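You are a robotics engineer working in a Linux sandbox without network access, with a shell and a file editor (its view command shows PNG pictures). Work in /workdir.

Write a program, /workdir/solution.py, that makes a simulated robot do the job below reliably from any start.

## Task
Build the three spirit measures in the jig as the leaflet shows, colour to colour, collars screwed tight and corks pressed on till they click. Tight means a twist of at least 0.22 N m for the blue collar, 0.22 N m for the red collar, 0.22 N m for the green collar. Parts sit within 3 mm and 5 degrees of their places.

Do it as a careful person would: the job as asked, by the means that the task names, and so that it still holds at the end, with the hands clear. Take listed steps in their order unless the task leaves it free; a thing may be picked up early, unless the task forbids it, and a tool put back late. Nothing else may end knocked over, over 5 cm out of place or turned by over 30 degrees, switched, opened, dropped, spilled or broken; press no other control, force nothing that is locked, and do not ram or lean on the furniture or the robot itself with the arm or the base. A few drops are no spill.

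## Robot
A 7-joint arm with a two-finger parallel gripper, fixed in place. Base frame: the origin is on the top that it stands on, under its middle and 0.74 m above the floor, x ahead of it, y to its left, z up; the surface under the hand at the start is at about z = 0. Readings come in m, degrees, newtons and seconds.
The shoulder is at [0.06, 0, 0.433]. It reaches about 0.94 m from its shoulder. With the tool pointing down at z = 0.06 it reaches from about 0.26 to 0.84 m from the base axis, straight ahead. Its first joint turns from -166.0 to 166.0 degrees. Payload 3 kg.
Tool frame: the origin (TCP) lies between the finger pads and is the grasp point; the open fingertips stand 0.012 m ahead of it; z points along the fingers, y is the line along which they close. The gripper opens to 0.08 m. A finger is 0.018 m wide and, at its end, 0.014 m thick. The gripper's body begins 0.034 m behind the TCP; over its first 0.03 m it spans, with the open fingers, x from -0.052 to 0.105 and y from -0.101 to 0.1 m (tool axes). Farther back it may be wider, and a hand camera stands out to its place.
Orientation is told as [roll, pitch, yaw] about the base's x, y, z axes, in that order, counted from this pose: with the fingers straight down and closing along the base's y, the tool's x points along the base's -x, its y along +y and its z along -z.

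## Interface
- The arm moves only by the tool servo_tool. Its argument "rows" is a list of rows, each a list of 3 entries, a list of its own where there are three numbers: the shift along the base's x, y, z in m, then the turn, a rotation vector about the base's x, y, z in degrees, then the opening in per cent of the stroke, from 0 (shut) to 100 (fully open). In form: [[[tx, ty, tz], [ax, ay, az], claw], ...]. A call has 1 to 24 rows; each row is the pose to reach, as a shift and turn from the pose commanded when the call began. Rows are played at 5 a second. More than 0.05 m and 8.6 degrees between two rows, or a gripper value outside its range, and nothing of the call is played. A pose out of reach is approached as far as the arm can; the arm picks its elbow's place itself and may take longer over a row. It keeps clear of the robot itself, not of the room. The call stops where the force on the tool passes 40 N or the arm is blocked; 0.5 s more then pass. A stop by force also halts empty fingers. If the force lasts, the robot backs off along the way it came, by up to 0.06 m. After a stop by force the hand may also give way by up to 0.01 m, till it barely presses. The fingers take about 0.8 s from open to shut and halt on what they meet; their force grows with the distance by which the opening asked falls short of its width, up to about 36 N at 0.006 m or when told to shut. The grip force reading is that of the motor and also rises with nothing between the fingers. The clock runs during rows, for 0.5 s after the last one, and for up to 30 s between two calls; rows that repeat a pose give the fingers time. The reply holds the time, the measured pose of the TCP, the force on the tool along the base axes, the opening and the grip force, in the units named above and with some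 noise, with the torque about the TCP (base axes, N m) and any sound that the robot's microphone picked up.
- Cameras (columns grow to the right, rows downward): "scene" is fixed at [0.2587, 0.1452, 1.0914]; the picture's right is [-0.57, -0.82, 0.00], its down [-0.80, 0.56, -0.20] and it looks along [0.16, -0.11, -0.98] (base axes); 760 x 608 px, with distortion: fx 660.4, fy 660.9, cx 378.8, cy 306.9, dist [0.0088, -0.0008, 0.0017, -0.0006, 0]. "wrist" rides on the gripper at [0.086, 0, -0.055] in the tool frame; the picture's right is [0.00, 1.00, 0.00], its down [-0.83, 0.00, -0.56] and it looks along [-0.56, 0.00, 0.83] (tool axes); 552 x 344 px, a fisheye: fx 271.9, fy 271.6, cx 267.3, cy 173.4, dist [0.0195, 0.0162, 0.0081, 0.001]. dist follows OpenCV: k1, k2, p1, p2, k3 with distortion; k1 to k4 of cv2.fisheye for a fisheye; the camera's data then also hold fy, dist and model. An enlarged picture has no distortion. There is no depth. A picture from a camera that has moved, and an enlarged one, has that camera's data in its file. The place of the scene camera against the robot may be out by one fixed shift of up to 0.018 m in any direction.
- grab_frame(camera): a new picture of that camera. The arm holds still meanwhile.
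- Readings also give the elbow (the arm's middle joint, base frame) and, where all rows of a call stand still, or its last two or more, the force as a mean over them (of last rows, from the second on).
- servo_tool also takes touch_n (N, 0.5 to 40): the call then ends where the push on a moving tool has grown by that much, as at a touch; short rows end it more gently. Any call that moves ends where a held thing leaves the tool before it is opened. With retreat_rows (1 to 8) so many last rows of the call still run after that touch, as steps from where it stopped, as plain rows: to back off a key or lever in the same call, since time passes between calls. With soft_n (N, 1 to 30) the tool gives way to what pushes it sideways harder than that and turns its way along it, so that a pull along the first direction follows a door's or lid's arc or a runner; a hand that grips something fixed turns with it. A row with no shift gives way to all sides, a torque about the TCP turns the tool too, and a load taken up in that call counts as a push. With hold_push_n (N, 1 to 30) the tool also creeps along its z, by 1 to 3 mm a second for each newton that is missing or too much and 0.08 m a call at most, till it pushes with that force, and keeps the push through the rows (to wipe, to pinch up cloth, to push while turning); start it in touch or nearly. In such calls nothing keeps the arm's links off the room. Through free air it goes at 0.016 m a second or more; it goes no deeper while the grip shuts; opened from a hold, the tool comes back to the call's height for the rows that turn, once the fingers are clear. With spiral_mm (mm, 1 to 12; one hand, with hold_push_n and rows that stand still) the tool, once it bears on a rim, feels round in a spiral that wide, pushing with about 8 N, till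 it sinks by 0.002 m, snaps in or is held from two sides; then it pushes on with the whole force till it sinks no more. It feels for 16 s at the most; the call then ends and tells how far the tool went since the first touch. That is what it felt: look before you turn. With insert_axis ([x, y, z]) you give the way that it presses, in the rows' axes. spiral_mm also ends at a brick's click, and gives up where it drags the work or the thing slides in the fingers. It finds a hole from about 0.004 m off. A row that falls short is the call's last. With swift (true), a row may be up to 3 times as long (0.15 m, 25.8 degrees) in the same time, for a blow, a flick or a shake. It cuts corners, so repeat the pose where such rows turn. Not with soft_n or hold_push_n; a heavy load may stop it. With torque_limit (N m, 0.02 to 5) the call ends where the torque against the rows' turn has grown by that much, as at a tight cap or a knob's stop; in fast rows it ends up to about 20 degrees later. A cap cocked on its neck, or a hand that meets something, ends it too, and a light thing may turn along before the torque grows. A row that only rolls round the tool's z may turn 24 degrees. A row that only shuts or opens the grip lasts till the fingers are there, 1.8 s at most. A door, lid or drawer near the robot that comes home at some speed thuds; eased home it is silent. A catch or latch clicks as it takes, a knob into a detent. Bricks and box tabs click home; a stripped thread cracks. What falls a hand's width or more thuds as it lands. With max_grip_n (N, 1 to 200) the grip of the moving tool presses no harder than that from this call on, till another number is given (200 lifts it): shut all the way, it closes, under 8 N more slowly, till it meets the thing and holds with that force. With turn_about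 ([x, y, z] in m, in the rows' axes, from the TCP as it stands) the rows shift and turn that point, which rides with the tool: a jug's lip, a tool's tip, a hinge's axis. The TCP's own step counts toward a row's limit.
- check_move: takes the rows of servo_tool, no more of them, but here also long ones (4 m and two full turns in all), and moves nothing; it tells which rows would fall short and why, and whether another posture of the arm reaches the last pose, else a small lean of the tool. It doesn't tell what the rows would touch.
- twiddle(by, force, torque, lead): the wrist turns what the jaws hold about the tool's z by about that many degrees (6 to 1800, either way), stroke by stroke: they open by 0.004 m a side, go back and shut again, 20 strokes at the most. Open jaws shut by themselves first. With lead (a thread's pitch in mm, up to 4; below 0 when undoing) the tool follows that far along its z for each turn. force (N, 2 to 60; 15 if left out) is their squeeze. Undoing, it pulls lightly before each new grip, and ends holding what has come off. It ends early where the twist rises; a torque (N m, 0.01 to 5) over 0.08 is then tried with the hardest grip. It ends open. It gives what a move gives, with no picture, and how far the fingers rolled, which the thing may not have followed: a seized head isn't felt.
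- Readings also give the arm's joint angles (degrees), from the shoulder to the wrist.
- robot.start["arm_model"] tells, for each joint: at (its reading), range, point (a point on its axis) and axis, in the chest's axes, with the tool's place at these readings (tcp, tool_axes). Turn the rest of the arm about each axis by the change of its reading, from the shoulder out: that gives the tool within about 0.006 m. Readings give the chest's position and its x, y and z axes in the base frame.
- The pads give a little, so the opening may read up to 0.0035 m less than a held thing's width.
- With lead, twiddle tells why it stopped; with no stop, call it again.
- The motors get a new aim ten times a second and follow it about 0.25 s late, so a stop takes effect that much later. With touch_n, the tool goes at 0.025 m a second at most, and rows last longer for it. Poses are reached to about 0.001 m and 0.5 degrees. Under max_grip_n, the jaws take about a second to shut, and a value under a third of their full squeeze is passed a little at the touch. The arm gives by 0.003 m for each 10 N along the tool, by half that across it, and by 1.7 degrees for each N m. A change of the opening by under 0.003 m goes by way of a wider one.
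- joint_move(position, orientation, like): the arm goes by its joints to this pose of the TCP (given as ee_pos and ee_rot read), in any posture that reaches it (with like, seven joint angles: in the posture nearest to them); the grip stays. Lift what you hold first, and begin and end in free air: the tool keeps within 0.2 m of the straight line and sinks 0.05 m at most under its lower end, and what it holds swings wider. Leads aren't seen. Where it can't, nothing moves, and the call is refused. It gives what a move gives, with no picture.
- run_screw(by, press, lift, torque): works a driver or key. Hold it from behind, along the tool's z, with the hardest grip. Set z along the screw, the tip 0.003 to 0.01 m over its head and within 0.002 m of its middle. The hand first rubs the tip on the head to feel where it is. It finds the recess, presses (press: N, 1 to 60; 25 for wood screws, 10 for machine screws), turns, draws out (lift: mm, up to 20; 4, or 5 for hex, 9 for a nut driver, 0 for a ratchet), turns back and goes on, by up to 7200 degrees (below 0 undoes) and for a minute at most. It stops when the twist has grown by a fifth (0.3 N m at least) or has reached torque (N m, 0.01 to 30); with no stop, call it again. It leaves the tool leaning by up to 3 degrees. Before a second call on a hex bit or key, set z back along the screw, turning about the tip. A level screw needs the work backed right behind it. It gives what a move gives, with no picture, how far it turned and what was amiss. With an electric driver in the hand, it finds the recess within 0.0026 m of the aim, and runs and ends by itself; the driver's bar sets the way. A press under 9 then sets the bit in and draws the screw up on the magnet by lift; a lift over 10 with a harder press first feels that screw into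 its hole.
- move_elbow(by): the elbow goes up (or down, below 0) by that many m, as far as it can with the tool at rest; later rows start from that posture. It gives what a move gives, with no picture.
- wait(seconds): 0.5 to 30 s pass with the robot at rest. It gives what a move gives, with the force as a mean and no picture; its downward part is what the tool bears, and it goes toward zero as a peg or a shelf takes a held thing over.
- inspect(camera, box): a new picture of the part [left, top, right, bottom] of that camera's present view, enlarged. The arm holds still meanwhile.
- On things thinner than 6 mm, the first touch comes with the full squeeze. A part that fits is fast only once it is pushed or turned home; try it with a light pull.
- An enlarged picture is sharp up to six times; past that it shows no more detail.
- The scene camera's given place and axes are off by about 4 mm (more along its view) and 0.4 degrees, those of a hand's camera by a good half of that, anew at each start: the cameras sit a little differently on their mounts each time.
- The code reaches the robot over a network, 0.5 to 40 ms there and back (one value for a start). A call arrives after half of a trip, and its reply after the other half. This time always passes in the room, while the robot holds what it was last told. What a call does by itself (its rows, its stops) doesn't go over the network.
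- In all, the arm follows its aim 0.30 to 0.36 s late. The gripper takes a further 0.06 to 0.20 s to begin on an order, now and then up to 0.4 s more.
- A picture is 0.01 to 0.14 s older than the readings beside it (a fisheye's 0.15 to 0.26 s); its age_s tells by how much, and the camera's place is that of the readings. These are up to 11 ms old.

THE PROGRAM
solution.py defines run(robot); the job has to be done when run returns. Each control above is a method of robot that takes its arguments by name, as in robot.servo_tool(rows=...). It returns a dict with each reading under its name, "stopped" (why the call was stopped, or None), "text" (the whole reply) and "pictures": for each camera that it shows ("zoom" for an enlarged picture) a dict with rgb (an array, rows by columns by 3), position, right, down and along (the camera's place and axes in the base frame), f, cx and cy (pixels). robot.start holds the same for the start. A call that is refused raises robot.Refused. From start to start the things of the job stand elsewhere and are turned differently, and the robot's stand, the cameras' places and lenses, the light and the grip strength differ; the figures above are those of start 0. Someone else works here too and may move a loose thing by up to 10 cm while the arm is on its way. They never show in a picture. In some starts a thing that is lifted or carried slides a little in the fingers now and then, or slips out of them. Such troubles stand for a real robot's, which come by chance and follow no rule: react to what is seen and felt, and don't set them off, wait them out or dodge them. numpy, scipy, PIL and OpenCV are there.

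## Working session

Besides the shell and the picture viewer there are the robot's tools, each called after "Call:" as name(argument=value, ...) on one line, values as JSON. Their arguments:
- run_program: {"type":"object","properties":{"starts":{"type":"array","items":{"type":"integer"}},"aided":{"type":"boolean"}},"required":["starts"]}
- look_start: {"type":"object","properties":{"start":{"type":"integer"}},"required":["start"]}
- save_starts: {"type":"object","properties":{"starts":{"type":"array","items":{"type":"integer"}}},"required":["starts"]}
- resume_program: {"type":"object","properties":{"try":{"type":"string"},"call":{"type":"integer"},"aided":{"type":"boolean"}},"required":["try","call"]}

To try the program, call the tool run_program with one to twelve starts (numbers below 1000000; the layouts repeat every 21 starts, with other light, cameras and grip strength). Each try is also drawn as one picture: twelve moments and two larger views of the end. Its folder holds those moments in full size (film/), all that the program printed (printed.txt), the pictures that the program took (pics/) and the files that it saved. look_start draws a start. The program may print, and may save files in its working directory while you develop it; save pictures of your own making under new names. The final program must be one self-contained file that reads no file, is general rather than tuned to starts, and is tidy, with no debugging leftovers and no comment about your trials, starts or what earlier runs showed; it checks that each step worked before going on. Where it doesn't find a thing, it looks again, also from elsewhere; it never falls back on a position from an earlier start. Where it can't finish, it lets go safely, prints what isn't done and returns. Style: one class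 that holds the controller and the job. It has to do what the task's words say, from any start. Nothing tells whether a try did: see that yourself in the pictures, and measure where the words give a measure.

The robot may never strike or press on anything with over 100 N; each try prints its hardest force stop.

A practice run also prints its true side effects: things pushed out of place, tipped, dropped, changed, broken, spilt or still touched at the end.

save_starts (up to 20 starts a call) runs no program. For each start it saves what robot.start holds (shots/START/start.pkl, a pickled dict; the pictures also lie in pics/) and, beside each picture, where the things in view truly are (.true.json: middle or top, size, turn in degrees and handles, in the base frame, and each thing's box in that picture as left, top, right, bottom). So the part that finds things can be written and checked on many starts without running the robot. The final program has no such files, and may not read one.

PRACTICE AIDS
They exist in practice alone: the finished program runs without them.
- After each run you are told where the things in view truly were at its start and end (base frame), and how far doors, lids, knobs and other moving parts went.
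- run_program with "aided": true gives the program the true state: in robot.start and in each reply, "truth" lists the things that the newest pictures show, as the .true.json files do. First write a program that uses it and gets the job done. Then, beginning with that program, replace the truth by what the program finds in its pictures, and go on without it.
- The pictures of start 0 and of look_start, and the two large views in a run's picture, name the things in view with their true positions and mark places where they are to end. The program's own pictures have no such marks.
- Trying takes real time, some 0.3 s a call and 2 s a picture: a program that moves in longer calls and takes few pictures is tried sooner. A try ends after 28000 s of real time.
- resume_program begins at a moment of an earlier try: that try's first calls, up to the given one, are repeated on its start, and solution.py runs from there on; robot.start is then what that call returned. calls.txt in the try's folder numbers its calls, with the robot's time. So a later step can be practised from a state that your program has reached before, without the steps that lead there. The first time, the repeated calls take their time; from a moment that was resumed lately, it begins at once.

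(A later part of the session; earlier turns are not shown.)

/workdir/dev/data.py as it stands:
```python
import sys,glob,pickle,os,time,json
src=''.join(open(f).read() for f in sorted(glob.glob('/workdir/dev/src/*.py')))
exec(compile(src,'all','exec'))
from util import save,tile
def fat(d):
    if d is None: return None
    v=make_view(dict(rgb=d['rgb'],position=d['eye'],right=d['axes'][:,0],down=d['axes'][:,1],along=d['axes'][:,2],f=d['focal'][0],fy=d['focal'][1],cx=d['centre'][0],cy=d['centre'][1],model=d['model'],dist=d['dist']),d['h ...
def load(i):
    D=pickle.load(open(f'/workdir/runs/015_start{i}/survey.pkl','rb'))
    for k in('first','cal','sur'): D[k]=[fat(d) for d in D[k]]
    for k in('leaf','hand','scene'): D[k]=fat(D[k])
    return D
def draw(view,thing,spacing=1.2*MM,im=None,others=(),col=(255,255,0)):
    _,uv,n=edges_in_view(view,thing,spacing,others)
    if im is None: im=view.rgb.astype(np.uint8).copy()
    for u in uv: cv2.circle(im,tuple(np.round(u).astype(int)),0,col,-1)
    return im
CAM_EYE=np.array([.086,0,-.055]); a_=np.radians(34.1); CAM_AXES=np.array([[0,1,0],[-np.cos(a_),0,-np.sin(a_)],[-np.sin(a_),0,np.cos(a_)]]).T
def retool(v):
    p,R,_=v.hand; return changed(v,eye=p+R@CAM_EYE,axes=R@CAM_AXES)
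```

```bash
cd /workdir/dev && cat src/50_motion* src/60_looking*
```

```text
# ---------------------------------------------------------------- the controller and the job

class MeasureBuilder:
    """Drives the arm, keeps a model of the table and works through the leaflet.

    A part is loose, the load (kept in the tool frame), on the stack of its measure, or the stray:
    let go, dropped or missed, and not seen again yet. A step that goes wrong raises RuntimeError.
    """

    def __init__(self, robot):
        self.robot = robot
        self.random = np.random.default_rng(1)
        self.stand = placed(ROBOT_STAND, ORIGIN, UPRIGHT)
        self.fixtures = [self.stand]
        self.jig = self.load = self.stray = None
        self.loose = []
        self.stacks = {colour: [] for colour in COLOURS}
        self.clicked = False
        self.mount = np.zeros(6)
        self.note(robot.start)
        self.opening = min(self.width, FULL_OPENING)
        lens = make_view(robot.grab_frame(camera="wrist")["pictures"]["wrist"])
        self.lens = changed(lens, eye=(lens.eye - self.p) @ self.R, axes=self.R.T @ lens.axes)

    # ------------------------------------------------------------ moving

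    def note(self, reply):
        self.reply = reply
        self.p = np.array(reply["ee_pos"], float)
        self.R = Rotation.from_euler("xyz", reply["ee_rot"], degrees=True).as_matrix() @ FINGERS_DOWN
        self.joints = np.array(reply["joint angles"], float)
        self.width = reply["gripper_width"]
        self.clicked |= any(sound in str(reply.get("heard")) for sound in ("snap", "click"))
        if self.load is not None and self.width < 2.5 * MM:
            self.stray, self.load = self.carried(), None
            raise RuntimeError(f"the {self.stray.kind} is not in the fingers")

    def carried(self):
        """The load in the base frame."""
        return changed(self.load, p=self.p + self.R @ self.load.p, R=self.R @ self.load.R)

    def row(self, shift=ORIGIN, swing=ORIGIN):
        return [shift.tolist(), swing.tolist(), float(100 * self.opening / FULL_OPENING)]

    def servo(self, p, R=None, step=0.03, **options):
        """Moves the tool along a straight line; tells whether the robot ended the move early."""
        shift, swing = p - self.p, ORIGIN if R is None else turn_between(self.R, R)
        count = min(23, int(max(np.linalg.norm(shift) / step, np.linalg.norm(swing) / 8)) + 1)
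        rows = [self.row(shift * share, swing * share) for share in np.arange(1, count + 1) / count]
        self.note(self.robot.servo_tool(rows=rows + rows[-1:], **options))
        return bool(self.reply["stopped"])

    def move(self, p, R=None, **options):
        """A straight move that has to arrive."""
        if self.servo(p, R, **options):
            raise RuntimeError(f"a move was stopped: {self.reply['stopped']}")
        if np.linalg.norm(p - self.p) > 6 * MM:
            raise RuntimeError("a move fell short")

    def settle(self, p, R, tolerance):
        """Creeps up on a pose, since the joints stick a little."""
        for _ in range(15):
            error, twist = p - self.p, turn_between(self.R, R)
            if np.hypot(error[X], error[Y]) < tolerance and abs(error[Z]) < 2 * tolerance and max(abs(twist)) < 0.6:
                return
            self.move(self.p + error / 2, turn(twist / 2) @ self.R)

    def set_opening(self, opening, grip=FULL_GRIP):
        self.opening = min(opening, FULL_OPENING)
        self.note(self.robot.servo_tool(rows=[self.row()] * 2, max_grip_n=grip))

    def let_go(self):
        """Opens the fingers a little, easing the grip first so that it doesn't flick the part."""
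        self.set_opening(0, LIGHT_GRIP)
        self.stray, self.load = self.carried(), None
        self.set_opening(self.width + 12 * MM, LIGHT_GRIP)

    # ------------------------------------------------------------ planning

    def built(self):
        return [part for stack in self.stacks.values() for part in stack]

    def parts(self):
        return self.loose + self.built()

    def clearance(self, q, width, ignore=(), with_load=True):
        """For each row of joint angles, how far the arm, the hand and its load stay from everything else."""
        p, R, links = arm_pose(q)
        boxes = hand_boxes(width)
        hand = np.vstack([along_line(*edge, 15 * MM) for box in boxes for edge in box_edges(box)])
        load = skin_of(self.load) if with_load and self.load is not None else np.empty((0, 3))
        points = np.vstack([hand, load]) @ R.transpose(0, 2, 1) + p[:, None]
        at_tip = np.r_[hand[:, Z] > -25 * MM, np.ones(len(load))]
        gap = np.minimum((points[..., Z] + 15 * MM * at_tip).min(axis=1), (links[..., Z] - LINK_RADII).min(axis=1))
        for fixture in self.fixtures:
            near = gap_to(p, fixture) < 0.25
            gap = np.minimum(gap, (gap_to(links, fixture) - LINK_RADII).min(axis=1))
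            gap[near] = np.minimum(gap[near], gap_to(points[near], fixture).min(axis=1))
        others = [skin_of(part) for part in self.parts() if not any(part is skipped for skipped in ignore)]
        if others:
            others = cKDTree(np.vstack(others))
            gap = np.minimum(gap, (others.query(links)[0] - LINK_RADII).min(axis=1))
            if len(load):
                gap = np.minimum(gap, others.query(points[:, len(hand):])[0].min(axis=1) - 3 * MM)
            for i, near in enumerate(others.query_ball_point(p - 0.05 * R[:, :, Z], 0.17)):
                gap[i] = gap_to_boxes((others.data[near] - p[i]) @ R[i], boxes).min(initial=gap[i])
        return gap

    def cruising_height(self, p):
        """How high the TCP has to be to pass over loose parts that someone may have shifted."""
        hang = 15 * MM if self.load is None else np.linalg.norm(skin_of(self.load), axis=1).max()
        heights = [skin_of(part)[:, Z].max() - 0.8 * np.maximum(level_distance(p, part.p) - 0.15, 0)
                   for part in self.loose]
        return np.max([np.zeros(len(p)), *heights], axis=0) + hang + 15 * MM

    def rank(self, options, ignore=(), wanted=20 * MM):
        """The options whose path of poses the hand can follow at their opening without touching anything, best first."""
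        feasible = []
        for option in options:
            q = np.stack([postures(p, R) for p, R in option.path])
            cost = strain(q).max(axis=0) + np.nan_to_num(joint_distance(q[0], self.joints)) / 150
            if np.isfinite(cost.min()):
                q = q[:, cost.argmin()]
                gap = self.clearance(q, option.opening, ignore, with_load=False).min()
                if gap > MM:
                    cost = option.cost + cost.min() + 6 * max(1 - gap / wanted, 0) ** 2
                    feasible.append(changed(option, joints=q[0], gap=gap, cost=cost))
        return by_cost(feasible)

    def waypoints(self, start, goal):
        """Postures to pass through: above both ends of a journey, and scattered between them."""
        ladders = [[start], [goal]]
        for ladder in ladders:
            for rise in (0.04, 0.05, 0.06, 0.08):
                ladder.append(lifted(ladder[-1], rise))
        first, last = ladders[0][-1], ladders[1][-1]
        scattered = first + self.random.uniform(0, 1, (300, 1)) * (last - first) + self.random.normal(0, 20, (300, 7))
        scattered = scattered[np.isfinite(strain(scattered))]
        steepest = np.argsort(arm_pose(scattered)[1][:, Z, Z])[:25]
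        return np.vstack([ladders[0][1:], ladders[1][1:], scattered[steepest]])

    def route(self, goal, cruising):
        """The shortest chain of postures to the goal that keeps clear of everything, or None."""
        nodes = np.vstack([self.joints, goal, self.waypoints(self.joints, goal)])
        ends, end_gaps = arm_pose(nodes[:2])[0], self.clearance(nodes[:2], self.width)

        def clear(q):
            p = arm_pose(q)[0]
            needed = np.minimum(0.6 * end_gaps, end_gaps - MM) + 0.15 * np.linalg.norm(p[:, None] - ends, axis=-1)
            climb = ends[:, Z] - 0.02 + 0.7 * level_distance(p[:, None], ends)
            high = p[:, Z] >= np.minimum(climb.min(axis=1), self.cruising_height(p)) * cruising
            return high & (self.clearance(q, self.width) >= np.minimum(needed.min(axis=1), 0.05))

        nodes = np.vstack([nodes[:2], nodes[2:][clear(nodes[2:])]])
        lengths = joint_distance(nodes[:, None], nodes[None]) + 10
        checked = set()
        for _ in range(80):
            distances, before = shortest_path(lengths, directed=False, indices=1, return_predecessors=True)
            if not np.isfinite(distances[0]):
                break
            chain = [0]
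            while chain[-1] != 1:
                chain.append(before[chain[-1]])
            for a, b in zip(chain, chain[1:]):
                if (a, b) not in checked:
                    if not clear(np.linspace(nodes[a], nodes[b], int(lengths[a, b] / 2.5))).all():
                        lengths[a, b] = lengths[b, a] = np.inf
                        break
                    checked.add((a, b))
            else:
                return nodes[chain]
        return None

    def hop(self, start, end):
        """Goes by the joints from one posture to the next, in two halves if the robot refuses; tells if it arrived."""
        (p,), (R,), _ = arm_pose(end[None])
        angles = Rotation.from_matrix(R @ FINGERS_DOWN).as_euler("xyz", degrees=True)
        try:
            self.note(self.robot.joint_move(position=p.tolist(), orientation=angles.tolist(), like=end.tolist()))
        except self.robot.Refused:
            middle = (start + end) / 2
            return joint_distance(start, end) > 10 and self.hop(start, middle) and self.hop(middle, end)
        if self.reply["stopped"]:
            raise RuntimeError(f"a move was stopped: {self.reply['stopped']}")
        return joint_distance(self.joints, end) < 30

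    def follow(self, chain):
        """Goes through the postures in hops short enough to stay on the lines between them."""
        legs = [np.linspace(start, end, int(joint_distance(start, end) / 60) + 2) for start, end in zip(chain, chain[1:])]
        return all(self.hop(start, end) for leg in legs for start, end in zip(leg, leg[1:]))

    def go_to_best(self, ranked):
        """Travels to the start of the first option that can be reached, and returns that option or None."""
        for attempt, option in enumerate((ranked[:5] * 4)[:10]):
            chain = self.route(option.joints, cruising=attempt < 2)
            if chain is not None and self.follow(chain):
                return option
        return None

    # ------------------------------------------------------------ looking

    def zoom(self, target, span):
        """An enlarged wrist picture, taken at rest, that shows about span to each side of the target."""
        self.note(self.robot.wait(seconds=0.7))
        target = (target - self.p) @ self.R
        half = self.lens.focal[X] * np.arctan(span / np.linalg.norm(target - self.lens.eye))
        half = np.clip(half, 30, self.lens.size[Y] / 2)
        middle = np.clip(project(self.lens, target), half, self.lens.size - half)
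        box = [int(edge) for edge in (*(middle - half), *(middle + half))]
        view = make_view(self.robot.inspect(camera="wrist", box=box)["pictures"]["zoom"], (self.p, self.R, self.width))
        return remounted(changed(view, eye=self.p + self.R @ self.lens.eye, axes=self.R @ self.lens.axes), self.mount)

    def look_at(self, target, distance, span, slants=(0, 15, 30), bearings=range(0, 360, 30)):
        """A picture of the target from a distance, in a list that stays empty if the camera can't get there."""
        options = []
        for slant in slants:
            for bearing in bearings:
                R = tool_axes(bearing, CAMERA_PITCH - slant)
                eye = target + distance * spin(Z, bearing) @ spin(Y, -slant) @ UP
                hidden = behind(self.stand, target + circle(0.05, 0.01, 0.04), eye).mean()
                cost = abs(slant - slants[0]) / 20 + 4 * hidden
                options.append(Record(path=[(eye - R @ self.lens.eye, R)], opening=self.width, cost=cost))
        ranked = [option for option in self.rank(options, wanted=0.06) if option.gap > 0.015]
        return [self.zoom(target, span)] if self.go_to_best(ranked) else []

    def look_round(self, target, distance, span, slants):
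        """Pictures of the target from three sides, other ones each time; from farther off if there is no room."""
        views, first = [], self.random.uniform(0, 120)
        for further in (0, 0.08, 0.16):
            for side in (0, 120, 240) if len(views) < 2 else ():
                views += self.look_at(target, distance + further, span, slants, first + side + np.arange(0, 90, 20))
        return views

    def on_table(self, x, y, z=0.0):
        return self.jig.p + self.jig.R @ [x, y, z]

    def jig_bearings(self, *turns):
        return heading(self.jig.R[:, X]) + np.array(turns)

    def find_jig(self):
        """Finds the jig in the scene picture, or else from elsewhere, and confirms it from above."""
        self.servo(np.r_[self.p[:Z], 0.45])
        for attempt in range(6):
            scene = make_view(self.robot.grab_frame(camera="scene")["pictures"]["scene"])
            guess = match_jig(scene)
            if guess.match < 0.55:
                wrist = make_view(self.robot.grab_frame(camera="wrist")["pictures"]["wrist"])
                guess = max(guess, match_jig(wrist), key=lambda jig: jig.match)
            if guess.match > 0.55:
                self.fixtures = [self.stand, placed(WALLS, guess.p, guess.R), placed(UNSEEN_PARTS, guess.p, guess.R)]
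                aim = guess.p
            else:
                self.fixtures = [self.stand]
                aim = spin(Z, 25 * (-1) ** attempt) @ (scene.eye - scene.axes[:, Z] * scene.eye[Z] / scene.axes[Z, Z])
                aim = 0.42 * unit(aim)
            for view in self.look_at(aim, 0.5, 0.25):
                jig = match_jig(view)
                if jig.match > 0.5:
                    self.jig = fit_pose([view], jig, [5 * MM, 5 * MM, 0, 0, 0, 3], 8, 3 * MM, [self.stand])
                    self.fixtures = [self.stand, placed(WALLS, jig.p, jig.R), placed(UNSEEN_PARTS, jig.p, jig.R)]
                    return view
        raise RuntimeError("the jig was not found")

    def find_leaflet(self):
        for turns in ((0, -25, 25), (-50, 50), (-90, 90)):
            for view in self.look_at(self.on_table(0.33, 0, 0.1), 0.5, 0.3, (30, 15), self.jig_bearings(*turns)):
                guesses = [placed(LEAFLET, self.on_table(0.26, 0), spin(Z, yaw) @ spin(Y, -LEAFLET_SLOPE))
                           for yaw in self.jig_bearings(*np.arange(-10, 10.1, 1.25))]
                leaflet = max((slide_over_table(view, guess, 0.11, 15 * MM) for guess in guesses), key=lambda g: g.match)
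                if leaflet.match > 0.5:
                    return leaflet
        raise RuntimeError("the leaflet was not found")

    def survey(self, slants=(0, 15, 30)):
        """Pictures of the whole table from above."""
        views = []
        for x, y in SURVEY_AIMS:
            outward = self.on_table(x, y) - SHOULDER * [1, 1, 0]
            aim = self.on_table(x, y) + unit(outward) * max(0.24 - np.linalg.norm(outward), 0)
            views += self.look_at(aim, 0.46, 0.24, slants)
        return views

    def calibrate(self, far_view):
        """Measures the jig's place and the camera's mount together, from all sides."""
        views = [far_view]
        for side, y in ((0, 0.04), (90, -0.04), (180, -0.04), (270, 0.04)):
            bearings = self.jig_bearings(side, side - 25, side + 25)
            views += (self.look_at(self.on_table(0, y), 0.2, 0.125, (25, 10), bearings)
                      or self.look_at(self.on_table(0, y), 0.33, 0.17, (15, 0, 30), bearings))
        others = [self.stand] + [part for part in self.loose if level_distance(part.p, self.jig.p) < 0.25]
        fit = fit_pose(views, self.jig, [6 * MM, 6 * MM, 0, 0, 0, 2, *MOUNT_DOUBT], 30, 2.5 * MM, others)
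        if len(views) < 4 or fit.support < 0.5:
            raise RuntimeError("the jig could not be measured")
        self.fixtures[0] = self.jig = fit
        self.mount = fit.mount

    def take_stock(self):
        """Finds the jig, the leaflet and the parts."""
        self.loose, self.mount = [], np.zeros(6)
        far_view = self.find_jig()
        leaflet = self.find_leaflet()
        views = self.survey()
        self.fixtures = [self.jig, self.stand, placed(WALLS, self.jig.p, self.jig.R), leaflet]
        self.count_standing(views)
        self.calibrate(far_view)
        self.count_standing([remounted(view, self.mount) for view in views])
        if self.missing_kinds():
            self.count_standing(self.survey((30, 15)))
        return True

    # ------------------------------------------------------------ keeping track of the parts

    def missing_kinds(self):
        known = [part.kind for part in self.parts() if part.sure]
        return [kind for kind, colours in LEAFLET_STEPS if known.count(kind) < len(colours)]

    def neighbours(self, part):
        """What may hide the part from a camera close by."""
        return [self.jig, self.stand] + [other for other in self.parts() if other is not part and other.sure
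                                         and level_distance(other.p, part.p) < 0.17]

    def forget(self, part):
        self.loose = [other for other in self.loose if other is not part]

    def is_new(self, part):
        """Whether one of the part's kind is missing and no loose part is known to be where it is."""
        return part.kind in self.missing_kinds() and all(
            np.linalg.norm(centre_of(part) - centre_of(other)) > 0.02 for other in self.loose if other.sure)

    def adopt(self, part):
        """Adds a part to the model, in place of the nearest of its kind that is in doubt."""
        doubtful = [other for other in self.loose if other.kind == part.kind and not other.sure]
        self.forget(min(doubtful, key=lambda other: level_distance(other.p, part.p), default=None))
        self.loose.append(part)

    def confirm_loose(self, views):
        """Corrects the places of the loose parts by the views; those that they fail to show stay on as doubtful."""
        scenery = self.fixtures + self.built()
        shifts = table_grid(*[steps_within(10 * MM, 1.2 * MM)] * 2).reshape(-1, 3)
        for part in self.loose:
            showing = views_of(part.p, views, scenery)
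            if showing:
                part.sure = max(best_shift([view], part, shifts, 3 * MM, scenery).match for view in showing) > 0.35
                if part.sure and not part.studied:
                    part.p = best_shift(showing, part, shifts, 3 * MM, scenery).p

    def candidates(self, views, fallen):
        """What the views may show of the missing parts, likeliest first."""
        self.confirm_loose(views)
        kinds, scenery = self.missing_kinds(), self.fixtures + self.built()
        views = [without(view, [self.jig, *(part for part in self.parts() if part.sure)]) for view in views]
        floor = table_grid(np.arange(-0.35, 0.46, 4 * MM), np.arange(-0.62, 0.62, 4 * MM), 0.012)
        spots = [*busy_spots(views, floor @ self.jig.R.T + self.jig.p, self.fixtures)]
        spots += [self.on_table(*spot) for spot in SPOTS_ON_JIG if fallen]
        found = []
        for spot in spots if kinds else ():
            showing = views_of(spot, views, self.fixtures)
            if showing:
                found.append(recognise(showing, spot, 0.026, scenery, kinds, fallen))
        return sorted(found, key=lambda part: -part.score)

    def count_standing(self, views):
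        for part in self.candidates(views, fallen=False):
            if part.score > 0.45 and min(gap_to(part.p, fixture) for fixture in self.fixtures) > 5 * MM:
                if self.is_new(part):
                    self.adopt(part)

    def count_fallen(self, views):
        """Adds the missing parts that a close look confirms, however they lie."""
        for guess in self.candidates(views, fallen=True)[:4]:
            if guess.score > 0.2 and self.is_new(guess):
                part = self.study(guess)
                if part.support > 0.45 and self.is_new(part):
                    self.adopt(part)

    def study(self, guess):
        """A part at the pose that close pictures from several sides show."""
        others = self.neighbours(guess)
        self.loose.append(guess)
        try:
            views = self.look_round(centre_of(guess), 0.2, 0.04 + guess.shape.height / 2, (35, 20, 50))
        finally:
            self.forget(guess)
        if len(views) < 2:
            return changed(guess, support=0)
        part = search_pose(views, guess, 25 if guess.kind == "body" else 180, [11 * MM] * 3, others)
        colour = colour_of([changed(part, view=view) for view in views], others)
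        return make_part(part.kind, colour, part.p, part.R, support=part.support, studied=True)
```

```bash
cd /workdir/dev && cat src/70_job* ; cat build.py; cat hooks.py
```

```text
    # ------------------------------------------------------------ picking up

    def parts_for(self, kind, colour):
        """The loose parts of that kind and colour, handiest first; the table is searched again if none is known."""
        for searched in (False, True):
            parts = [part for part in self.loose if part.sure and part.kind == kind and part.colour in (None, colour)]
            if parts:
                return sorted(parts, key=lambda part: level_distance(part.p, self.jig.p) - part.studied)
            if not searched:
                self.loose = [part for part in self.loose if part.kind != kind or not part.sure]
                self.count_fallen(self.survey(self.random.permutation([0, 15, 30])))
        raise RuntimeError(f"no {kind} was found")

    def grasp_option(self, part, R):
        """The way down onto a part with the tool in these axes, and the load that it gives."""
        kind, skin = KINDS[part.kind], skin_of(part)
        skew = abs(R[:, Y] @ part.R[:, Z])
        height = kind.grip if skew < ASKEW or part.kind == "body" else kind.centre
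        p = part.p + (height * MM + SPACER_RISE * (part.shape is TALL_BODY)) * part.R[:, Z] + 7 * MM * UP
        foot = max(skin[:, Z].min(), 0)
        p[Z] = max(p[Z], foot + (12 * abs(R[Z, Z]) + 9 * abs(R[Z, X]) + 1.5) * MM)
        stems = [skin_of(body)[:, Z].max() for body in self.built() if level_distance(body.p, centre_of(part)) < 0.025]
        rise = max(skin[:, Z].max() + 0.045 - p[Z], 0.06, max(stems, default=0) + 0.02 - foot)
        load = held(part, p, R)
        x, y, z = skin_of(load).T
        opening = min(2 * abs(y[np.hypot(x, z) < 0.025]).max() + 17 * MM, FULL_OPENING)
        return Record(path=[(p + share * rise * UP, R) for share in (1, 0.5, 0.2, 0)], opening=opening, load=load,
                      cost=lean(-R) / 10 + 25 * skew, fits=gap_to_boxes(skin_of(load), hand_boxes(opening)).min() > 2 * MM)

    def grasps(self, part, colour):
        """The ways to take a part, best first; it counts how well the part can then be put in place."""
        standing = abs(part.R[Z, Z]) > 0.99
        ranked = []
        for tilt in GRASP_TILTS:
            yaws = heading(part.R[:, Z]) + np.arange(0, 360, 10)
            options = [self.grasp_option(part, tool_axes(yaw, tilt)) for yaw in yaws]
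            onward = None
            for option in self.rank([option for option in options if option.fits], [part])[:None if standing else 4]:
                if onward is None or part.kind == "body" or not standing:
                    ways = self.placements(option.load, colour)
                    onward = ways[0].cost if ways else 25 + uprightings(option.load)[0].cost
                ranked.append(changed(option, cost=option.cost + onward))
            if min((option.cost for option in ranked), default=np.inf) < 4 + abs(tilt) / 10:
                break
        return by_cost(ranked)

    def sight_part(self, part):
        """A standing part as a close picture shows it."""
        view = self.zoom(part.p + UP * min(part.shape.height, 0.1) / 2, 0.04 + part.shape.height / 4)
        others = self.neighbours(part)
        seen = recognise([view], part.p, 0.014, others)
        fit = fit_pose([view], seen, [2 * MM, 2 * MM, 0, 0, 0, 3 * (seen.kind == "body")], 8, others=others)
        if name_of(seen) != name_of(part) or seen.score < 0.35 or fit.support < 0.35:
            raise RuntimeError(f"the {part.kind} is not where it was")
        return fit

    def fetch(self, kind, colour):
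        for part in self.parts_for(kind, colour):
            way = self.go_to_best(self.grasps(part, colour))
            if way is not None:
                self.set_opening(way.opening)
                return self.pick_up(part, way.path[0][1])
        raise RuntimeError(f"there is no way to the {kind}")

    def pick_up(self, part, R):
        self.forget(part)
        self.stray = part
        part = part if part.studied else self.sight_part(part)
        (above, _), *_, (p, _) = self.grasp_option(part, R).path
        if np.linalg.norm(above - self.p) > 3 * MM:
            self.move(above, R)
        self.move(p + UP * MM, R, touch_n=10)
        self.settle(p, R, 0.8 * MM)
        self.set_opening(0)
        self.stray, self.load = None, squeezed(held(part, self.p, self.R))
        self.move(above, R)

    # ------------------------------------------------------------ putting in place

    def seat_of(self, kind, colour):
        """The part at its place in the measure of that colour."""
        if kind == "body":
            return make_part(kind, colour, self.on_table(0, SOCKET_Y[colour] * MM, JIG_FLOOR), self.jig.R)
        body = self.stacks[colour][0]
        height = KINDS[kind].seat * MM + SPACER_RISE * (colour == "red" and kind in ("collar", "cork"))
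        return make_part(kind, colour, body.p + height * body.R[:, Z], aligning(UP, body.R[:, Z]) @ self.jig.R)

    def placement(self, load, colour, yaw):
        """The way from above the measure down to the seat, or as far as the stem lets the hand go."""
        kind, seat = KINDS[load.kind], self.seat_of(load.kind, colour)
        R = seat.R @ spin(Z, yaw if load.kind == "body" else yaw - heading(load.R[Y])) @ load.R.T
        seated, axis, rise, fall = seat.p - R @ load.p, seat.R[:, Z], 0.045, 0
        for body in self.stacks[colour][:1]:
            tip = body.p + body.shape.height * axis
            rise = tip[Z] - seat.p[Z] + 0.02
            lifts = np.arange(0, rise, 0.5 * MM)
            stem = np.linspace(tip, tip - 0.07 * axis, 15) - seated - lifts[:, None, None] * axis
            fall = lifts[gap_to_boxes(stem @ R, hand_boxes(0)[:6]).min(axis=1) < 3 * MM].max(initial=0)
        return Record(path=[(seated + lift * axis, R) for lift in np.linspace(rise, fall, 4)], seated=seated, yaw=yaw,
                      fall=fall, opening=(kind.width + 12) * MM, cost=fall / (0.006 if kind.entry else 0.03))

    def placements(self, load, colour):
        """The ways to bring a load upright onto its seat, best first; none if it is held too far askew."""
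        if abs(load.R[Y, Z]) > ASKEW or lean(-load.R) > 65:
            return []
        yaws = range(0, 360, 180 if load.kind == "body" else 10)
        return self.rank([self.placement(load, colour, yaw) for yaw in yaws], self.stacks[colour])

    def measure_load(self, view):
        """Corrects the load's pose in the fingers, in case it has slid; tells whether it has slid far."""
        view = changed(view, eye=(view.eye - self.p) @ self.R, axes=self.R.T @ view.axes,
                       hand=(ORIGIN, UPRIGHT, self.width))
        before = self.load
        fit = fit_pose([view], before, [2 * MM, 0.5 * MM, 2 * MM, 1, 3, 3 if before.kind == "body" else 0.5], 25)
        if fit.support < 0.5:
            fit = max(fit, search_pose([view], before, 30, (9 * MM, 0, 9 * MM)), key=lambda fit: fit.support)
        if fit.support < 0.35:
            raise RuntimeError(f"the {fit.kind} was not made out in the fingers")
        self.load = fit
        return np.linalg.norm(fit.p - before.p) > 8 * MM or np.linalg.norm(turn_between(before.R, fit.R)) > 5

    def measure_body(self, view, colour):
        """Corrects the pose of a body, which has some play in its socket."""
        stack = self.stacks[colour]
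        others = self.neighbours(stack[0]) + ([self.carried()] if self.load else [])
        fit = fit_pose([view], stack[0], [0.7 * MM, 0.7 * MM, 0, 0.4, 0.4, 1], 8, others=others)
        if fit.support > 0.4:
            stack[0] = fit

    def deliver(self, colour):
        """Carries the load to its measure and lets it down onto its seat, or else sets it down to take it anew."""
        name, kind = self.load.kind, KINDS[self.load.kind]
        self.load.tries += 1
        way = self.go_to_best(self.placements(self.load, colour)) if self.load.tries <= 3 else None
        if way is None:
            return self.set_down()
        view = self.zoom(centre_of(self.carried()), 0.075) if name == "body" else self.zoom(self.p - 0.055 * UP, 0.065)
        if self.measure_load(view):
            return self.deliver(colour)
        if name != "body":
            self.measure_body(view, colour)
        way = self.placement(self.load, colour, way.yaw)
        (above, R), (low, _) = way.path[0], way.path[-1]
        axis = unit(above - way.seated)
        entry = above - 0.016 * axis if kind.entry is None else way.seated + max((kind.entry + 3) * MM, way.fall) * axis
        caught = self.servo(entry, R, touch_n=8)
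        if not caught:
            self.settle(entry, R, 0.5 * MM)
            if (entry - low)[Z] > MM:
                overshoot, push = (5 * MM, 18) if name == "cork" else (2 * MM * (way.fall == 0), 5)
                self.servo(low - overshoot * axis, R, 5 * MM, touch_n=push)
        if caught or (self.p - low)[Z] > (kind.proud + 3) * MM:
            self.move(above, R)
            raise RuntimeError(f"the {name} caught on its way down")
        self.let_go()
        self.move(above, R)
        self.note_if_seated(self.glance_at(self.seat_of(name, colour)), colour)

    def set_down(self):
        """Stands the load on a free spot of the table, as nearly upright as the hand allows."""
        spots = table_grid(np.arange(-0.16, 0.25, 0.04), np.arange(-0.44, 0.45, 0.04)).reshape(-1, 3)
        spots = spots @ self.jig.R.T + self.jig.p
        room = np.min([gap_to(spots, fixture) for fixture in self.fixtures]
                      + [level_distance(spots, centre_of(part)) - part.shape.radius for part in self.parts()], axis=0)
        merit = np.minimum(room, 0.13) - 0.3 * abs(level_distance(spots, SHOULDER) - 0.45)
        options = []
        for pose in uprightings(self.load)[:3]:
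            for spot in spots[np.argsort(-merit)[:6]]:
                for yaw in range(0, 360, 30):
                    p, R = spot + pose.height * UP, tool_axes(yaw, pose.tilt)
                    options.append(changed(pose, path=[(p + 0.06 * UP, R), (p, R)], opening=FULL_OPENING))
        way = self.go_to_best(self.rank(options))
        if way is None:
            raise RuntimeError(f"there is no room to set the {self.load.kind} down")
        (above, R), (p, _) = way.path
        self.servo(p, R, touch_n=3)
        self.let_go()
        self.set_opening(self.width + 20 * MM)
        self.move(above, R)

    # ------------------------------------------------------------ checking and fastening

    def glance_at(self, seat):
        """The part on a seat as a picture from the present pose shows it."""
        view = self.zoom(centre_of(seat), 0.03 + seat.shape.height / 3)
        doubt = [MM, MM, 2 * MM, 2, 2, 3] if seat.kind == "body" else [0.7 * MM, 0.7 * MM, 3 * MM, 4, 4, 0]
        return fit_pose([view], seat, doubt, 16, others=self.neighbours(seat))

    def note_if_seated(self, fit, colour):
        """Takes the stray onto the stack if the fit shows it at its place."""
        seat = self.seat_of(fit.kind, colour)
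        if fit.support > 0.5 and sits_on(fit, seat, KINDS[fit.kind].proud * MM):
            self.stacks[colour].append(changed(seat, p=np.r_[fit.p[:Z], seat.p[Z]]) if fit.kind == "body" else seat)
            self.stray = None

    def search_measure(self, seat, colour):
        """Looks from several sides for the stray on its seat or hanging over it."""
        views = self.look_round(centre_of(seat) + 0.015 * UP, 0.2, 0.05 + seat.shape.height / 3, (50, 35))
        guess, spread = changed(seat, p=seat.p + 0.012 * UP), 15 if seat.kind == "body" else 40
        fit = search_pose(views, guess, spread, (5 * MM, 5 * MM, 16 * MM), self.neighbours(seat))
        self.note_if_seated(fit, colour)
        if self.stray and fit.support > 0.5:
            self.adopt(changed(fit, studied=True))

    def trace(self, colour):
        """Finds the stray: at its measure, near its last place, or anywhere on the table."""
        kind, spot = self.stray.kind, centre_of(self.stray) * [1, 1, 0]
        seat = self.seat_of(kind, colour)
        if level_distance(spot, seat.p) < 0.05:
            self.search_measure(seat, colour)
        if kind in self.missing_kinds():
            self.count_fallen(self.look_round(spot, 0.42, 0.2, (15, 0, 30)))
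        if kind in self.missing_kinds():
            self.count_fallen(self.survey(self.random.permutation([0, 15, 30])))
        if kind in self.missing_kinds():
            raise RuntimeError(f"the {kind} was not found again")
        self.stray = None

    def poses_over(self, p, opening):
        return [Record(path=[(p + 0.05 * UP, tool_axes(yaw)), (p - 3 * MM * UP, tool_axes(yaw))], opening=opening,
                       cost=0, yaw=yaw) for yaw in range(0, 360, 10)]

    def tighten(self, colour):
        """Screws the collar down, with the longest strokes that there is room for, until the twist has twice risen."""
        stack = self.stacks[colour]
        p, opening = stack[-1].p + 15 * MM * UP, (KINDS["collar"].width + 12) * MM
        free = {pose.yaw: pose for pose in self.rank(self.poses_over(p, opening), stack) if pose.gap > 6 * MM}
        options = []
        for pose in free.values():
            stroke = next((angle for angle in range(0, 140, 10) if (pose.yaw - angle - 10) % 360 not in free), 140)
            stroke = min(stroke, int(JOINT_HIGH[6] - pose.joints[6]))
            if stroke >= 30:
                options.append(changed(pose, cost=pose.cost + 200 / stroke, stroke=stroke))
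        way = self.go_to_best(by_cost(options))
        if way is None:
            raise RuntimeError("there is no room to turn the collar")
        (above, R), tight = way.path[0], 0
        self.set_opening(opening)
        for _ in range(2200 // way.stroke):
            self.move(p, R)
            self.settle(p, R, 0.8 * MM)
            self.note(self.robot.twiddle(by=way.stroke, force=20, torque=COLLAR_TORQUE, lead=THREAD_PITCH))
            self.opening = self.width
            tight = tight + 1 if "rose to the torque" in self.reply["text"] else 0
            if tight == 2:
                return self.move(above)
        raise RuntimeError("the collar did not get tight")

    def press_cork(self, colour):
        """Presses the cork home with the tips of the shut fingers."""
        stack = self.stacks[colour]
        p = stack[-1].p + (stack[-1].shape.height + 12 * MM) * UP
        way = self.go_to_best(self.rank(self.poses_over(p, 0), stack))
        if way is None:
            raise RuntimeError("there is no room to press the cork")
        above, R = way.path[0]
        self.set_opening(0)
        self.move(p + 0.012 * UP, R)
        self.settle(p + 0.012 * UP, R, 0.8 * MM)
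        self.servo(p - 8 * MM * UP, R, 4 * MM, touch_n=25)
        self.move(above, R)
        self.set_opening(0.05)

    def fasten(self, colour):
        """Tightens a collar, presses a cork that hasn't clicked yet, and looks whether they are then home."""
        part = self.stacks[colour][-1]
        if part.kind == "collar":
            self.tighten(colour)
        elif part.kind == "cork" and not self.clicked:
            self.press_cork(colour)
        else:
            return
        if not (part.kind == "cork" and self.clicked or sits_on(self.glance_at(part), part)):
            raise RuntimeError(f"the {part.kind} is not home")

    # ------------------------------------------------------------ the job

    def advance(self, kind, colour):
        """Takes a part on from wherever it is now; tells whether it is then in place and fast."""
        def in_place():
            return any(part.kind == kind for part in self.stacks[colour])

        if not (self.load or self.stray or in_place()):
            self.fetch(kind, colour)
        if self.load:
            self.deliver(colour)
        if self.stray:
            self.trace(colour)
        if in_place():
            self.fasten(colour)
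        return in_place()

    def back_off(self):
        if self.load is None:
            self.set_opening(self.width + 10 * MM)
        self.servo(self.p + 0.06 * UP)

    def persist(self, task, step):
        """Repeats a step until it tells that it is done, backing off after each setback."""
        troubled = False
        for _ in range(ATTEMPTS):
            try:
                if troubled:
                    self.back_off()
                troubled = False
                if step():
                    return True
            except (RuntimeError, self.robot.Refused) as setback:
                print(f"{task}: {setback}")
                troubled = True
        return False

    def clear_hand(self):
        """Leaves the hand empty and away from the work."""
        self.back_off()
        if self.load:
            self.set_down()
        self.stray = None
        return True

    def add_part(self, kind, colour):
        self.clicked = False
        return self.persist(f"{colour} {kind}", lambda: self.advance(kind, colour))

    def run(self):
        """Follows the leaflet; a measure that can't be taken further is left, and the others go on."""
        going = set(COLOURS) if self.persist("taking stock", self.take_stock) else set()
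        undone = []
        for kind, colours in LEAFLET_STEPS:
            for colour in colours:
                if colour in going and not self.add_part(kind, colour):
                    going = going - {colour} if self.persist("letting go", self.clear_hand) else set()
                if colour not in going:
                    undone.append(f"{colour} {kind}")
        self.persist("letting go", self.clear_hand)
        print("Not done: " + ", ".join(undone) if undone else "The three measures are built.")


def run(robot):
    MeasureBuilder(robot).run()
import sys,glob,pickle
src=''.join(open(f).read() for f in sorted(glob.glob('/workdir/dev/src/*.py')))
a=sys.argv[1:]
if a[:1]!=['clean']:
    h=open('/workdir/dev/hooks.py').read()
    if len(a)>=3:
        n,st=pickle.load(open(f'/workdir/runs/{a[0]}/dev.pkl','rb'))['states'][a[1],a[2]]
        h=h.replace('#RESUME#',f'RESUME=({n},({a[1]!r},{a[2]!r}),{pickle.dumps(st)!r})'); print('resume',a[0],'call',n)
    src+=h
    if len(a) in(1,4): src+=open(a[-1]).read()
open('/workdir/solution.py','w').write(src); compile(src,'s','exec')


# ======================= DEV HOOKS =======================
np.set_printoptions(suppress=True)
import pickle as _pk, time as _time, builtins as _bi, traceback as _tb, sys as _sys, os as _os
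_LOG=open('log.txt','w'); _S=Record(n=0,k=0,t=0,t0=_time.time(),fits=[],cands=[],truth=[],turned=0,b=None,q=None)
def _log(*a): _bi.print(f'[{_S.n} {_S.t:.0f}]',*a,file=_LOG,flush=True)
def print(*a):
    _log(*a)
    _bi.print(*[str(x)[:110] for x in a])
class _Spy:
    def __init__(s,r): s.r=r; s.start=r.start; s.Refused=r.Refused
    def __getattr__(s,n):
        f=getattr(s.r,n)
        def g(**k):
            try: rep=f(**k)
            except s.r.Refused as e: _log('REFUSED',n,e,_S.q,np.round(k.get('like',0))); raise
            _S.n+=1; _S.t=rep.get('t',_S.t); _S.q=rep.get('joint angles')
            if n=='joint_move' and abs(np.array(rep['joint angles'])-k['like']).max()>12: _log('like',np.round(k['like']),rep['joint angles'])
            if rep.get('stopped') or rep.get('heard'): _log(n,'STOP',str(rep.get('stopped')).replace('the force on the tool changed by as much as was asked','touch')[:70].split(';')[0],rep.get('heard'),rep.get('ee_pos'),rep.get('contact_force'),rep.get('gripper_width'))
            if rep.get('truth'): _S.truth=rep['truth'] if isinstance(rep['truth'],list) else rep['truth'].get('things',[])
            if n=='twiddle':
                _S.turned+=k['by']
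                if 'rose' in rep['text']: _log('  twiddle',[l for l in rep['text'].split('\n') if 'rose' in l][0][:200],rep.get('ee_pos'))
            if 'short' in rep.get('text',''): _log(n,'SHORT',[l for l in rep['text'].split('\n') if 'short' in l],rep.get('joint angles'))
            return rep
        return g
_mv=make_view
def make_view(picture,hand=None):
    v=_mv(picture,hand); v.call=_S.n; return v
_fp=fit_pose
def _keep(views,thing,f,others,who,spacing):
    _S.k+=1; kind=getattr(thing,'kind','jig'); m=getattr(f,'mount',np.zeros(6))
    _log(f'    fit{_S.k:03d}',who,kind,'p',np.round(f.p*1e3,1),'d',np.round((f.p-thing.p)*1e3,1),'rot',np.round(turn_between(thing.R,f.R),1),'sup %.2f'%f.support,*( ['mount',np.round(m*[1e3,1e3,1e3,1,1,1],2)] if m.any() else []))
    ims=[]
    for v in views:
        _,uv,_n=edges_in_view(remounted(v,m),f,max(spacing,1.5*MM),others); im=v.rgb.astype(np.uint8).copy()
        for u in uv: cv2.circle(im,tuple(np.round(u).astype(int)),0,(255,255,0),-1)
        ims.append(im[:552,:552])
    try: cv2.imwrite(f'fit{_S.k:03d}.jpg',np.hstack(ims)[:,:,::-1],[cv2.IMWRITE_JPEG_QUALITY,92])
    except Exception: pass
    _S.fits.append(dict(k=_S.k,who=who,views=[_slim(v) for v in views],init=_st(thing),fit=_st(f),others=[_st(o) for o in others if hasattr(o,'kind')],truth=_S.truth))
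def fit_pose(views,thing,doubt,reach=10,spacing=1.2*MM,others=()):
    f=_fp(views,thing,doubt,reach,spacing,others); who=_sys._getframe(1).f_code.co_name
    if who not in('search_pose','<listcomp>'): _keep(views,thing,f,others,who,spacing)
    return f
_rec=recognise
def recognise(views,spot,radius,others,*a):
    r=_rec(views,spot,radius,others,*a)
    if _sys._getframe(1).f_code.co_name=='sight_part': _log('    recognise',r.kind,r.colour,'%.2f'%r.score,np.round((r.p-spot)*1e3,1))
    return r
_slim=lambda v:{k:x for k,x in vars(v).items() if k not in('rgb','smooth','grain')}
_st=lambda t:{k:x for k,x in vars(t).items() if k in('kind','colour','p','R','support','mount','score','sure','studied')}
_desc=lambda p:f"{p.kind} {p.colour or ''} {np.round(centre_of(p)*1e3).astype(int).tolist()} lean {lean(p.R):.0f}"
_sp=search_pose
def search_pose(views,part,spread,reach,others=()):
    t=_time.process_time(); f=_sp(views,part,spread,reach,others); who=_sys._getframe(1).f_code.co_name
    _keep(views,part,f,others,who,1.5*MM); _log('    search_pose',who,len(views),_desc(f),'sup %.2f'%f.support,'%.0fs'%(_time.process_time()-t)); _truth(f); return f
def _truth(f):
    for T in _S.truth:
        if np.linalg.norm(np.array(T['centre'])-centre_of(f))<0.04: _log('      truth',T['name'],T['centre'],'yaw',T.get('yaw'),'tilt',T.get('tilt'))
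_ca=MeasureBuilder.candidates
def _c(s,views,fallen):
    t=_time.process_time(); before=_state(s); r=_ca(s,views,fallen); _S.cands.append(dict(views=[_slim(v) for v in views],fallen=fallen,state=before,truth=_S.truth))
    _log('    candidates',len(views),s.missing_kinds(),len(r),[_desc(p)+' %.2f'%p.score for p in r[:4 if fallen else 0]],'lowest',[round(float(p.score),2) for p in r[16:22]],'unsure',[_desc(p) for p in s.loose if not p.sure],'%.0fs'%(_time.process_time()-t)); return r
MeasureBuilder.candidates=_c
_ts=MeasureBuilder.take_stock
def _t(s):
    r=_ts(s); _log('loose',len(s.loose),[(p.kind,p.colour,np.round(p.p[:2]*1e3).astype(int).tolist(),round(float(p.score),2)) for p in s.loose]); return r
MeasureBuilder.take_stock=_t
_lg=MeasureBuilder.let_go
def _l(s):
    _log('  let go',_desc(s.carried()),'force',s.reply['contact_force'],'w',s.width); _lg(s)
MeasureBuilder.let_go=_l
_tw=MeasureBuilder.tighten
def _w(s,c):
    n=_S.turned; r=_tw(s,c); _log('  turned',_S.turned-n); return r
MeasureBuilder.tighten=_w
_gb=MeasureBuilder.go_to_best
def _g(s,ranked):
    w=_gb(s,ranked); who=_sys._getframe(1).f_code.co_name
    if w is None: _log('    no way',who,len(ranked))
    elif who!='look_at': _log('    way',who,len(ranked),'cost %.1f gap %.0f'%(w.cost,w.gap*1e3),'tilt %.0f'%lean(-w.path[0][1]),'fall %.0f'%(getattr(w,'fall',0)*1e3),np.round(w.joints).astype(int))
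    return w
MeasureBuilder.go_to_best=_g
_bo=MeasureBuilder.back_off
def _b(s):
    for cam in('wrist',): cv2.imwrite(f'setback{_S.n}_{cam}.jpg',s.robot.grab_frame(camera=cam)['pictures'][cam]['rgb'][:,:,::-1])
    _log('    at',np.round(s.p,3),s.width); _bo(s)
MeasureBuilder.back_off=_b
def _state(s):
    def enc(t):
        d={k:x for k,x in vars(t).items() if k not in('shape','view','second')}; d['shape']=next(n for n,x in {**globals(),**SHAPES}.items() if x is t.shape); return d
    return dict(fixtures=[enc(f) for f in s.fixtures],loose=[enc(f) for f in s.loose],stacks={c:[enc(f) for f in v] for c,v in s.stacks.items()},mount=s.mount,lens=(s.lens.eye,s.lens.axes),opening=s.opening)
def _restore(s,D):
    dec=lambda d:Record(**{**d,'shape':{**globals(),**SHAPES}[d['shape']]})
    s.fixtures=[dec(f) for f in D['fixtures']]; s.jig=s.fixtures[0]; s.stand=s.fixtures[1]; s.loose=[dec(f) for f in D['loose']]; s.stacks={c:[dec(f) for f in v] for c,v in D['stacks'].items()}
    s.mount=D['mount'][:6]; [(vars(p).setdefault('sure',True),vars(p).setdefault('studied',False)) for p in s.parts()]; s.lens=changed(s.lens,eye=D['lens'][0],axes=D['lens'][1]); s.opening=D['opening']
_ap=MeasureBuilder.add_part; _STATES={}
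def _a(s,kind,colour):
    if RESUME and _S.skip:
        if (kind,colour)!=RESUME[1]: return True
        _S.skip=False
    _STATES[kind,colour]=(_S.n,_state(s)); _log('=====',colour,kind,'call',_S.n)
    return _ap(s,kind,colour)
MeasureBuilder.add_part=_a
RESUME=None
#RESUME#
_S.skip=True
if RESUME:
    _S.n=RESUME[0]; MeasureBuilder.take_stock=lambda s:_restore(s,_pk.loads(RESUME[2]))
def run(robot):
    try:
        b=MeasureBuilder(_Spy(robot))
        (EXPERIMENT(b) if 'EXPERIMENT' in globals() else b.run())
    except Exception as e:
        _log(_tb.format_exc()); _bi.print('EXC',_S.n,repr(e),_tb.extract_tb(e.__traceback__)[-1][1:3])
    finally:
        _pk.dump(dict(fits=_S.fits,states=_STATES,cands=_S.cands),open('dev.pkl','wb')); _bi.print('real %.0f s cpu %.0f'%(_time.time()-_S.t0,_time.process_time()))
```

```bash
cd /workdir/dev && cat t9.py; cat exp2.py; cat t8.py; cat off.py; ls; ls -t /tmp/*.png /tmp/*.jpg 2>/dev/null | head
```

```text
from data import *
D=pickle.load(open('/workdir/runs/023_start5/hand.pkl','rb')); ims=[]
for side,pic,p,R,w in D:
    v=make_view(pic); im=cv2.resize((255*(v.rgb/255)**0.6).astype(np.uint8),None,fx=1.5,fy=1.5,interpolation=cv2.INTER_CUBIC); raw=im.copy()
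    for b in hand_boxes(w):
        for e in box_edges(b):
            u=(project(v,e@R.T+p)*1.5).astype(int); cv2.line(im,tuple(u[0]),tuple(u[1]),(255,255,0),1)
    print(side,v.size,p); ims.append((raw,im))
h=min(a.shape[0] for a,b in ims)
save('/tmp/a.png',np.hstack(ims[0])); save('/tmp/b.png',np.hstack([b[:h] for a,b in ims[1:]]))
def EXPERIMENT(b):
    scene=make_view(b.robot.grab_frame(camera='scene')['pictures']['scene']); out=[]
    b.servo(np.r_[b.p[:2],0.45])
    for side in('y','x','-x'):
        opts=[]
        for d in (0.45,0.5,0.55):
          for dx,dy in((0,0),(.1,0),(-.1,0),(0,.1),(0,-.1)):
            c=scene.eye+d*unit(scene.axes@[dx,dy,0.5]); u=unit(scene.eye-c)
            for yaw in range(0,360,20):
                for sg in(1,-1):
                    z=unit(np.cross(u,spin(Z,yaw)@[1,0,0]))
                    if side=='y': y=sg*u; R=np.column_stack([np.cross(y,z),y,z])
                    else: x=u*(1 if side=='x' else -1); R=np.column_stack([x,np.cross(z,x),z])
                    opts.append(Record(path=[(c-R@[0.03,0,-0.06],R)],opening=0.08,cost=d,c=c))
        w=b.go_to_best(b.rank(opts,wanted=0.08))
        if w is None: print('none',side); continue
        b.note(b.robot.wait(seconds=1)); uv=project(scene,w.c); h=170 if side!='y' else 150
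        box=[int(x) for x in(*np.clip(uv-h,0,None),*np.minimum(uv+h,scene.size))]
        pic=b.robot.inspect(camera='scene',box=box)['pictures']['zoom']; out.append((side,pic,b.p,b.R,b.width))
    _pk.dump(out,open('hand.pkl','wb'))
from off import *
s=builder('022_start5','collar','green')
part=[p for p in s.loose if p.kind=='collar'][0]; print(part.p)
full=s.stacks
for name,st in (('empty',{c:[] for c in COLOURS}),('built',full)):
    s.stacks=st; print(name)
    for tilt in (-20,-12,0,6,12,17,22,27,32,39,46,52):
        row=''
        for yaw in range(0,360,10):
            o=s.grasp_option(part,tool_axes(yaw,tilt))
            q=np.stack([postures(p,R) for p,R in o.path]); c=strain(q).max(0)
            if not np.isfinite(c.min()):
                row+='   .' if not np.isfinite(strain(q[-1]).min()) else '   ,'; continue
            g=max(s.clearance(q[:,k],o.opening,[part],False).min() for k in np.argsort(c)[:1])
            row+='%4.0f'%(g*1e3)
        print('%3d'%tilt,row)
from data import *
np.set_printoptions(precision=3,suppress=True,linewidth=200)
def builder(run,kind,colour):
    n,D=pickle.load(open(f'/workdir/runs/{run}/dev.pkl','rb'))['states'][kind,colour]
    s=MeasureBuilder.__new__(MeasureBuilder); s.random=np.random.default_rng(1); s.load=None
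    dec=lambda d:Record(**{**d,'shape':{**globals(),**SHAPES}[d['shape']]})
    s.fixtures=[dec(f) for f in D['fixtures']]; s.jig=s.fixtures[0]; s.stand=s.fixtures[1]; s.loose=[dec(f) for f in D['loose']]; s.stacks={c:[dec(f) for f in v] for c,v in D['stacks'].items()}
    s.mount=D['mount'][:6]; s.stray=None; [(vars(p).setdefault('sure',True),vars(p).setdefault('studied',False)) for p in s.parts()]; s.lens=Record(eye=D['lens'][0],axes=D['lens'][1]); s.opening=D['opening']; s.width=s.opening
    s.joints=np.array([0,10,0,140,0,30,-45.])
    return s
def put(s,q):
    s.joints=np.array(q,float); (s.p,),(s.R,),_=arm_pose(s.joints[None])
ba.py
ba2.py
base0.py
base1.py
base2.py
build.py
cal.pkl
data.py
det.py
det2.py
det3.py
ed.py
exp1.py
exp2.py
exp_still.py
exp_survey.py
hooks.py
jigba.py
jigs.pkl
kin.py
kin_body.py
leaf.py
off.py
prof.py
rows.pkl
run1.py
spy.py
src
src_v1
t1.py
t2.py
t3.py
t4.py
t5.py
t6.py
t7.py
t8.py
t9.py
util.py
vis0.py
/tmp/b.png
/tmp/a.png
/tmp/m2.png
/tmp/m1.png
/tmp/m3.png
```

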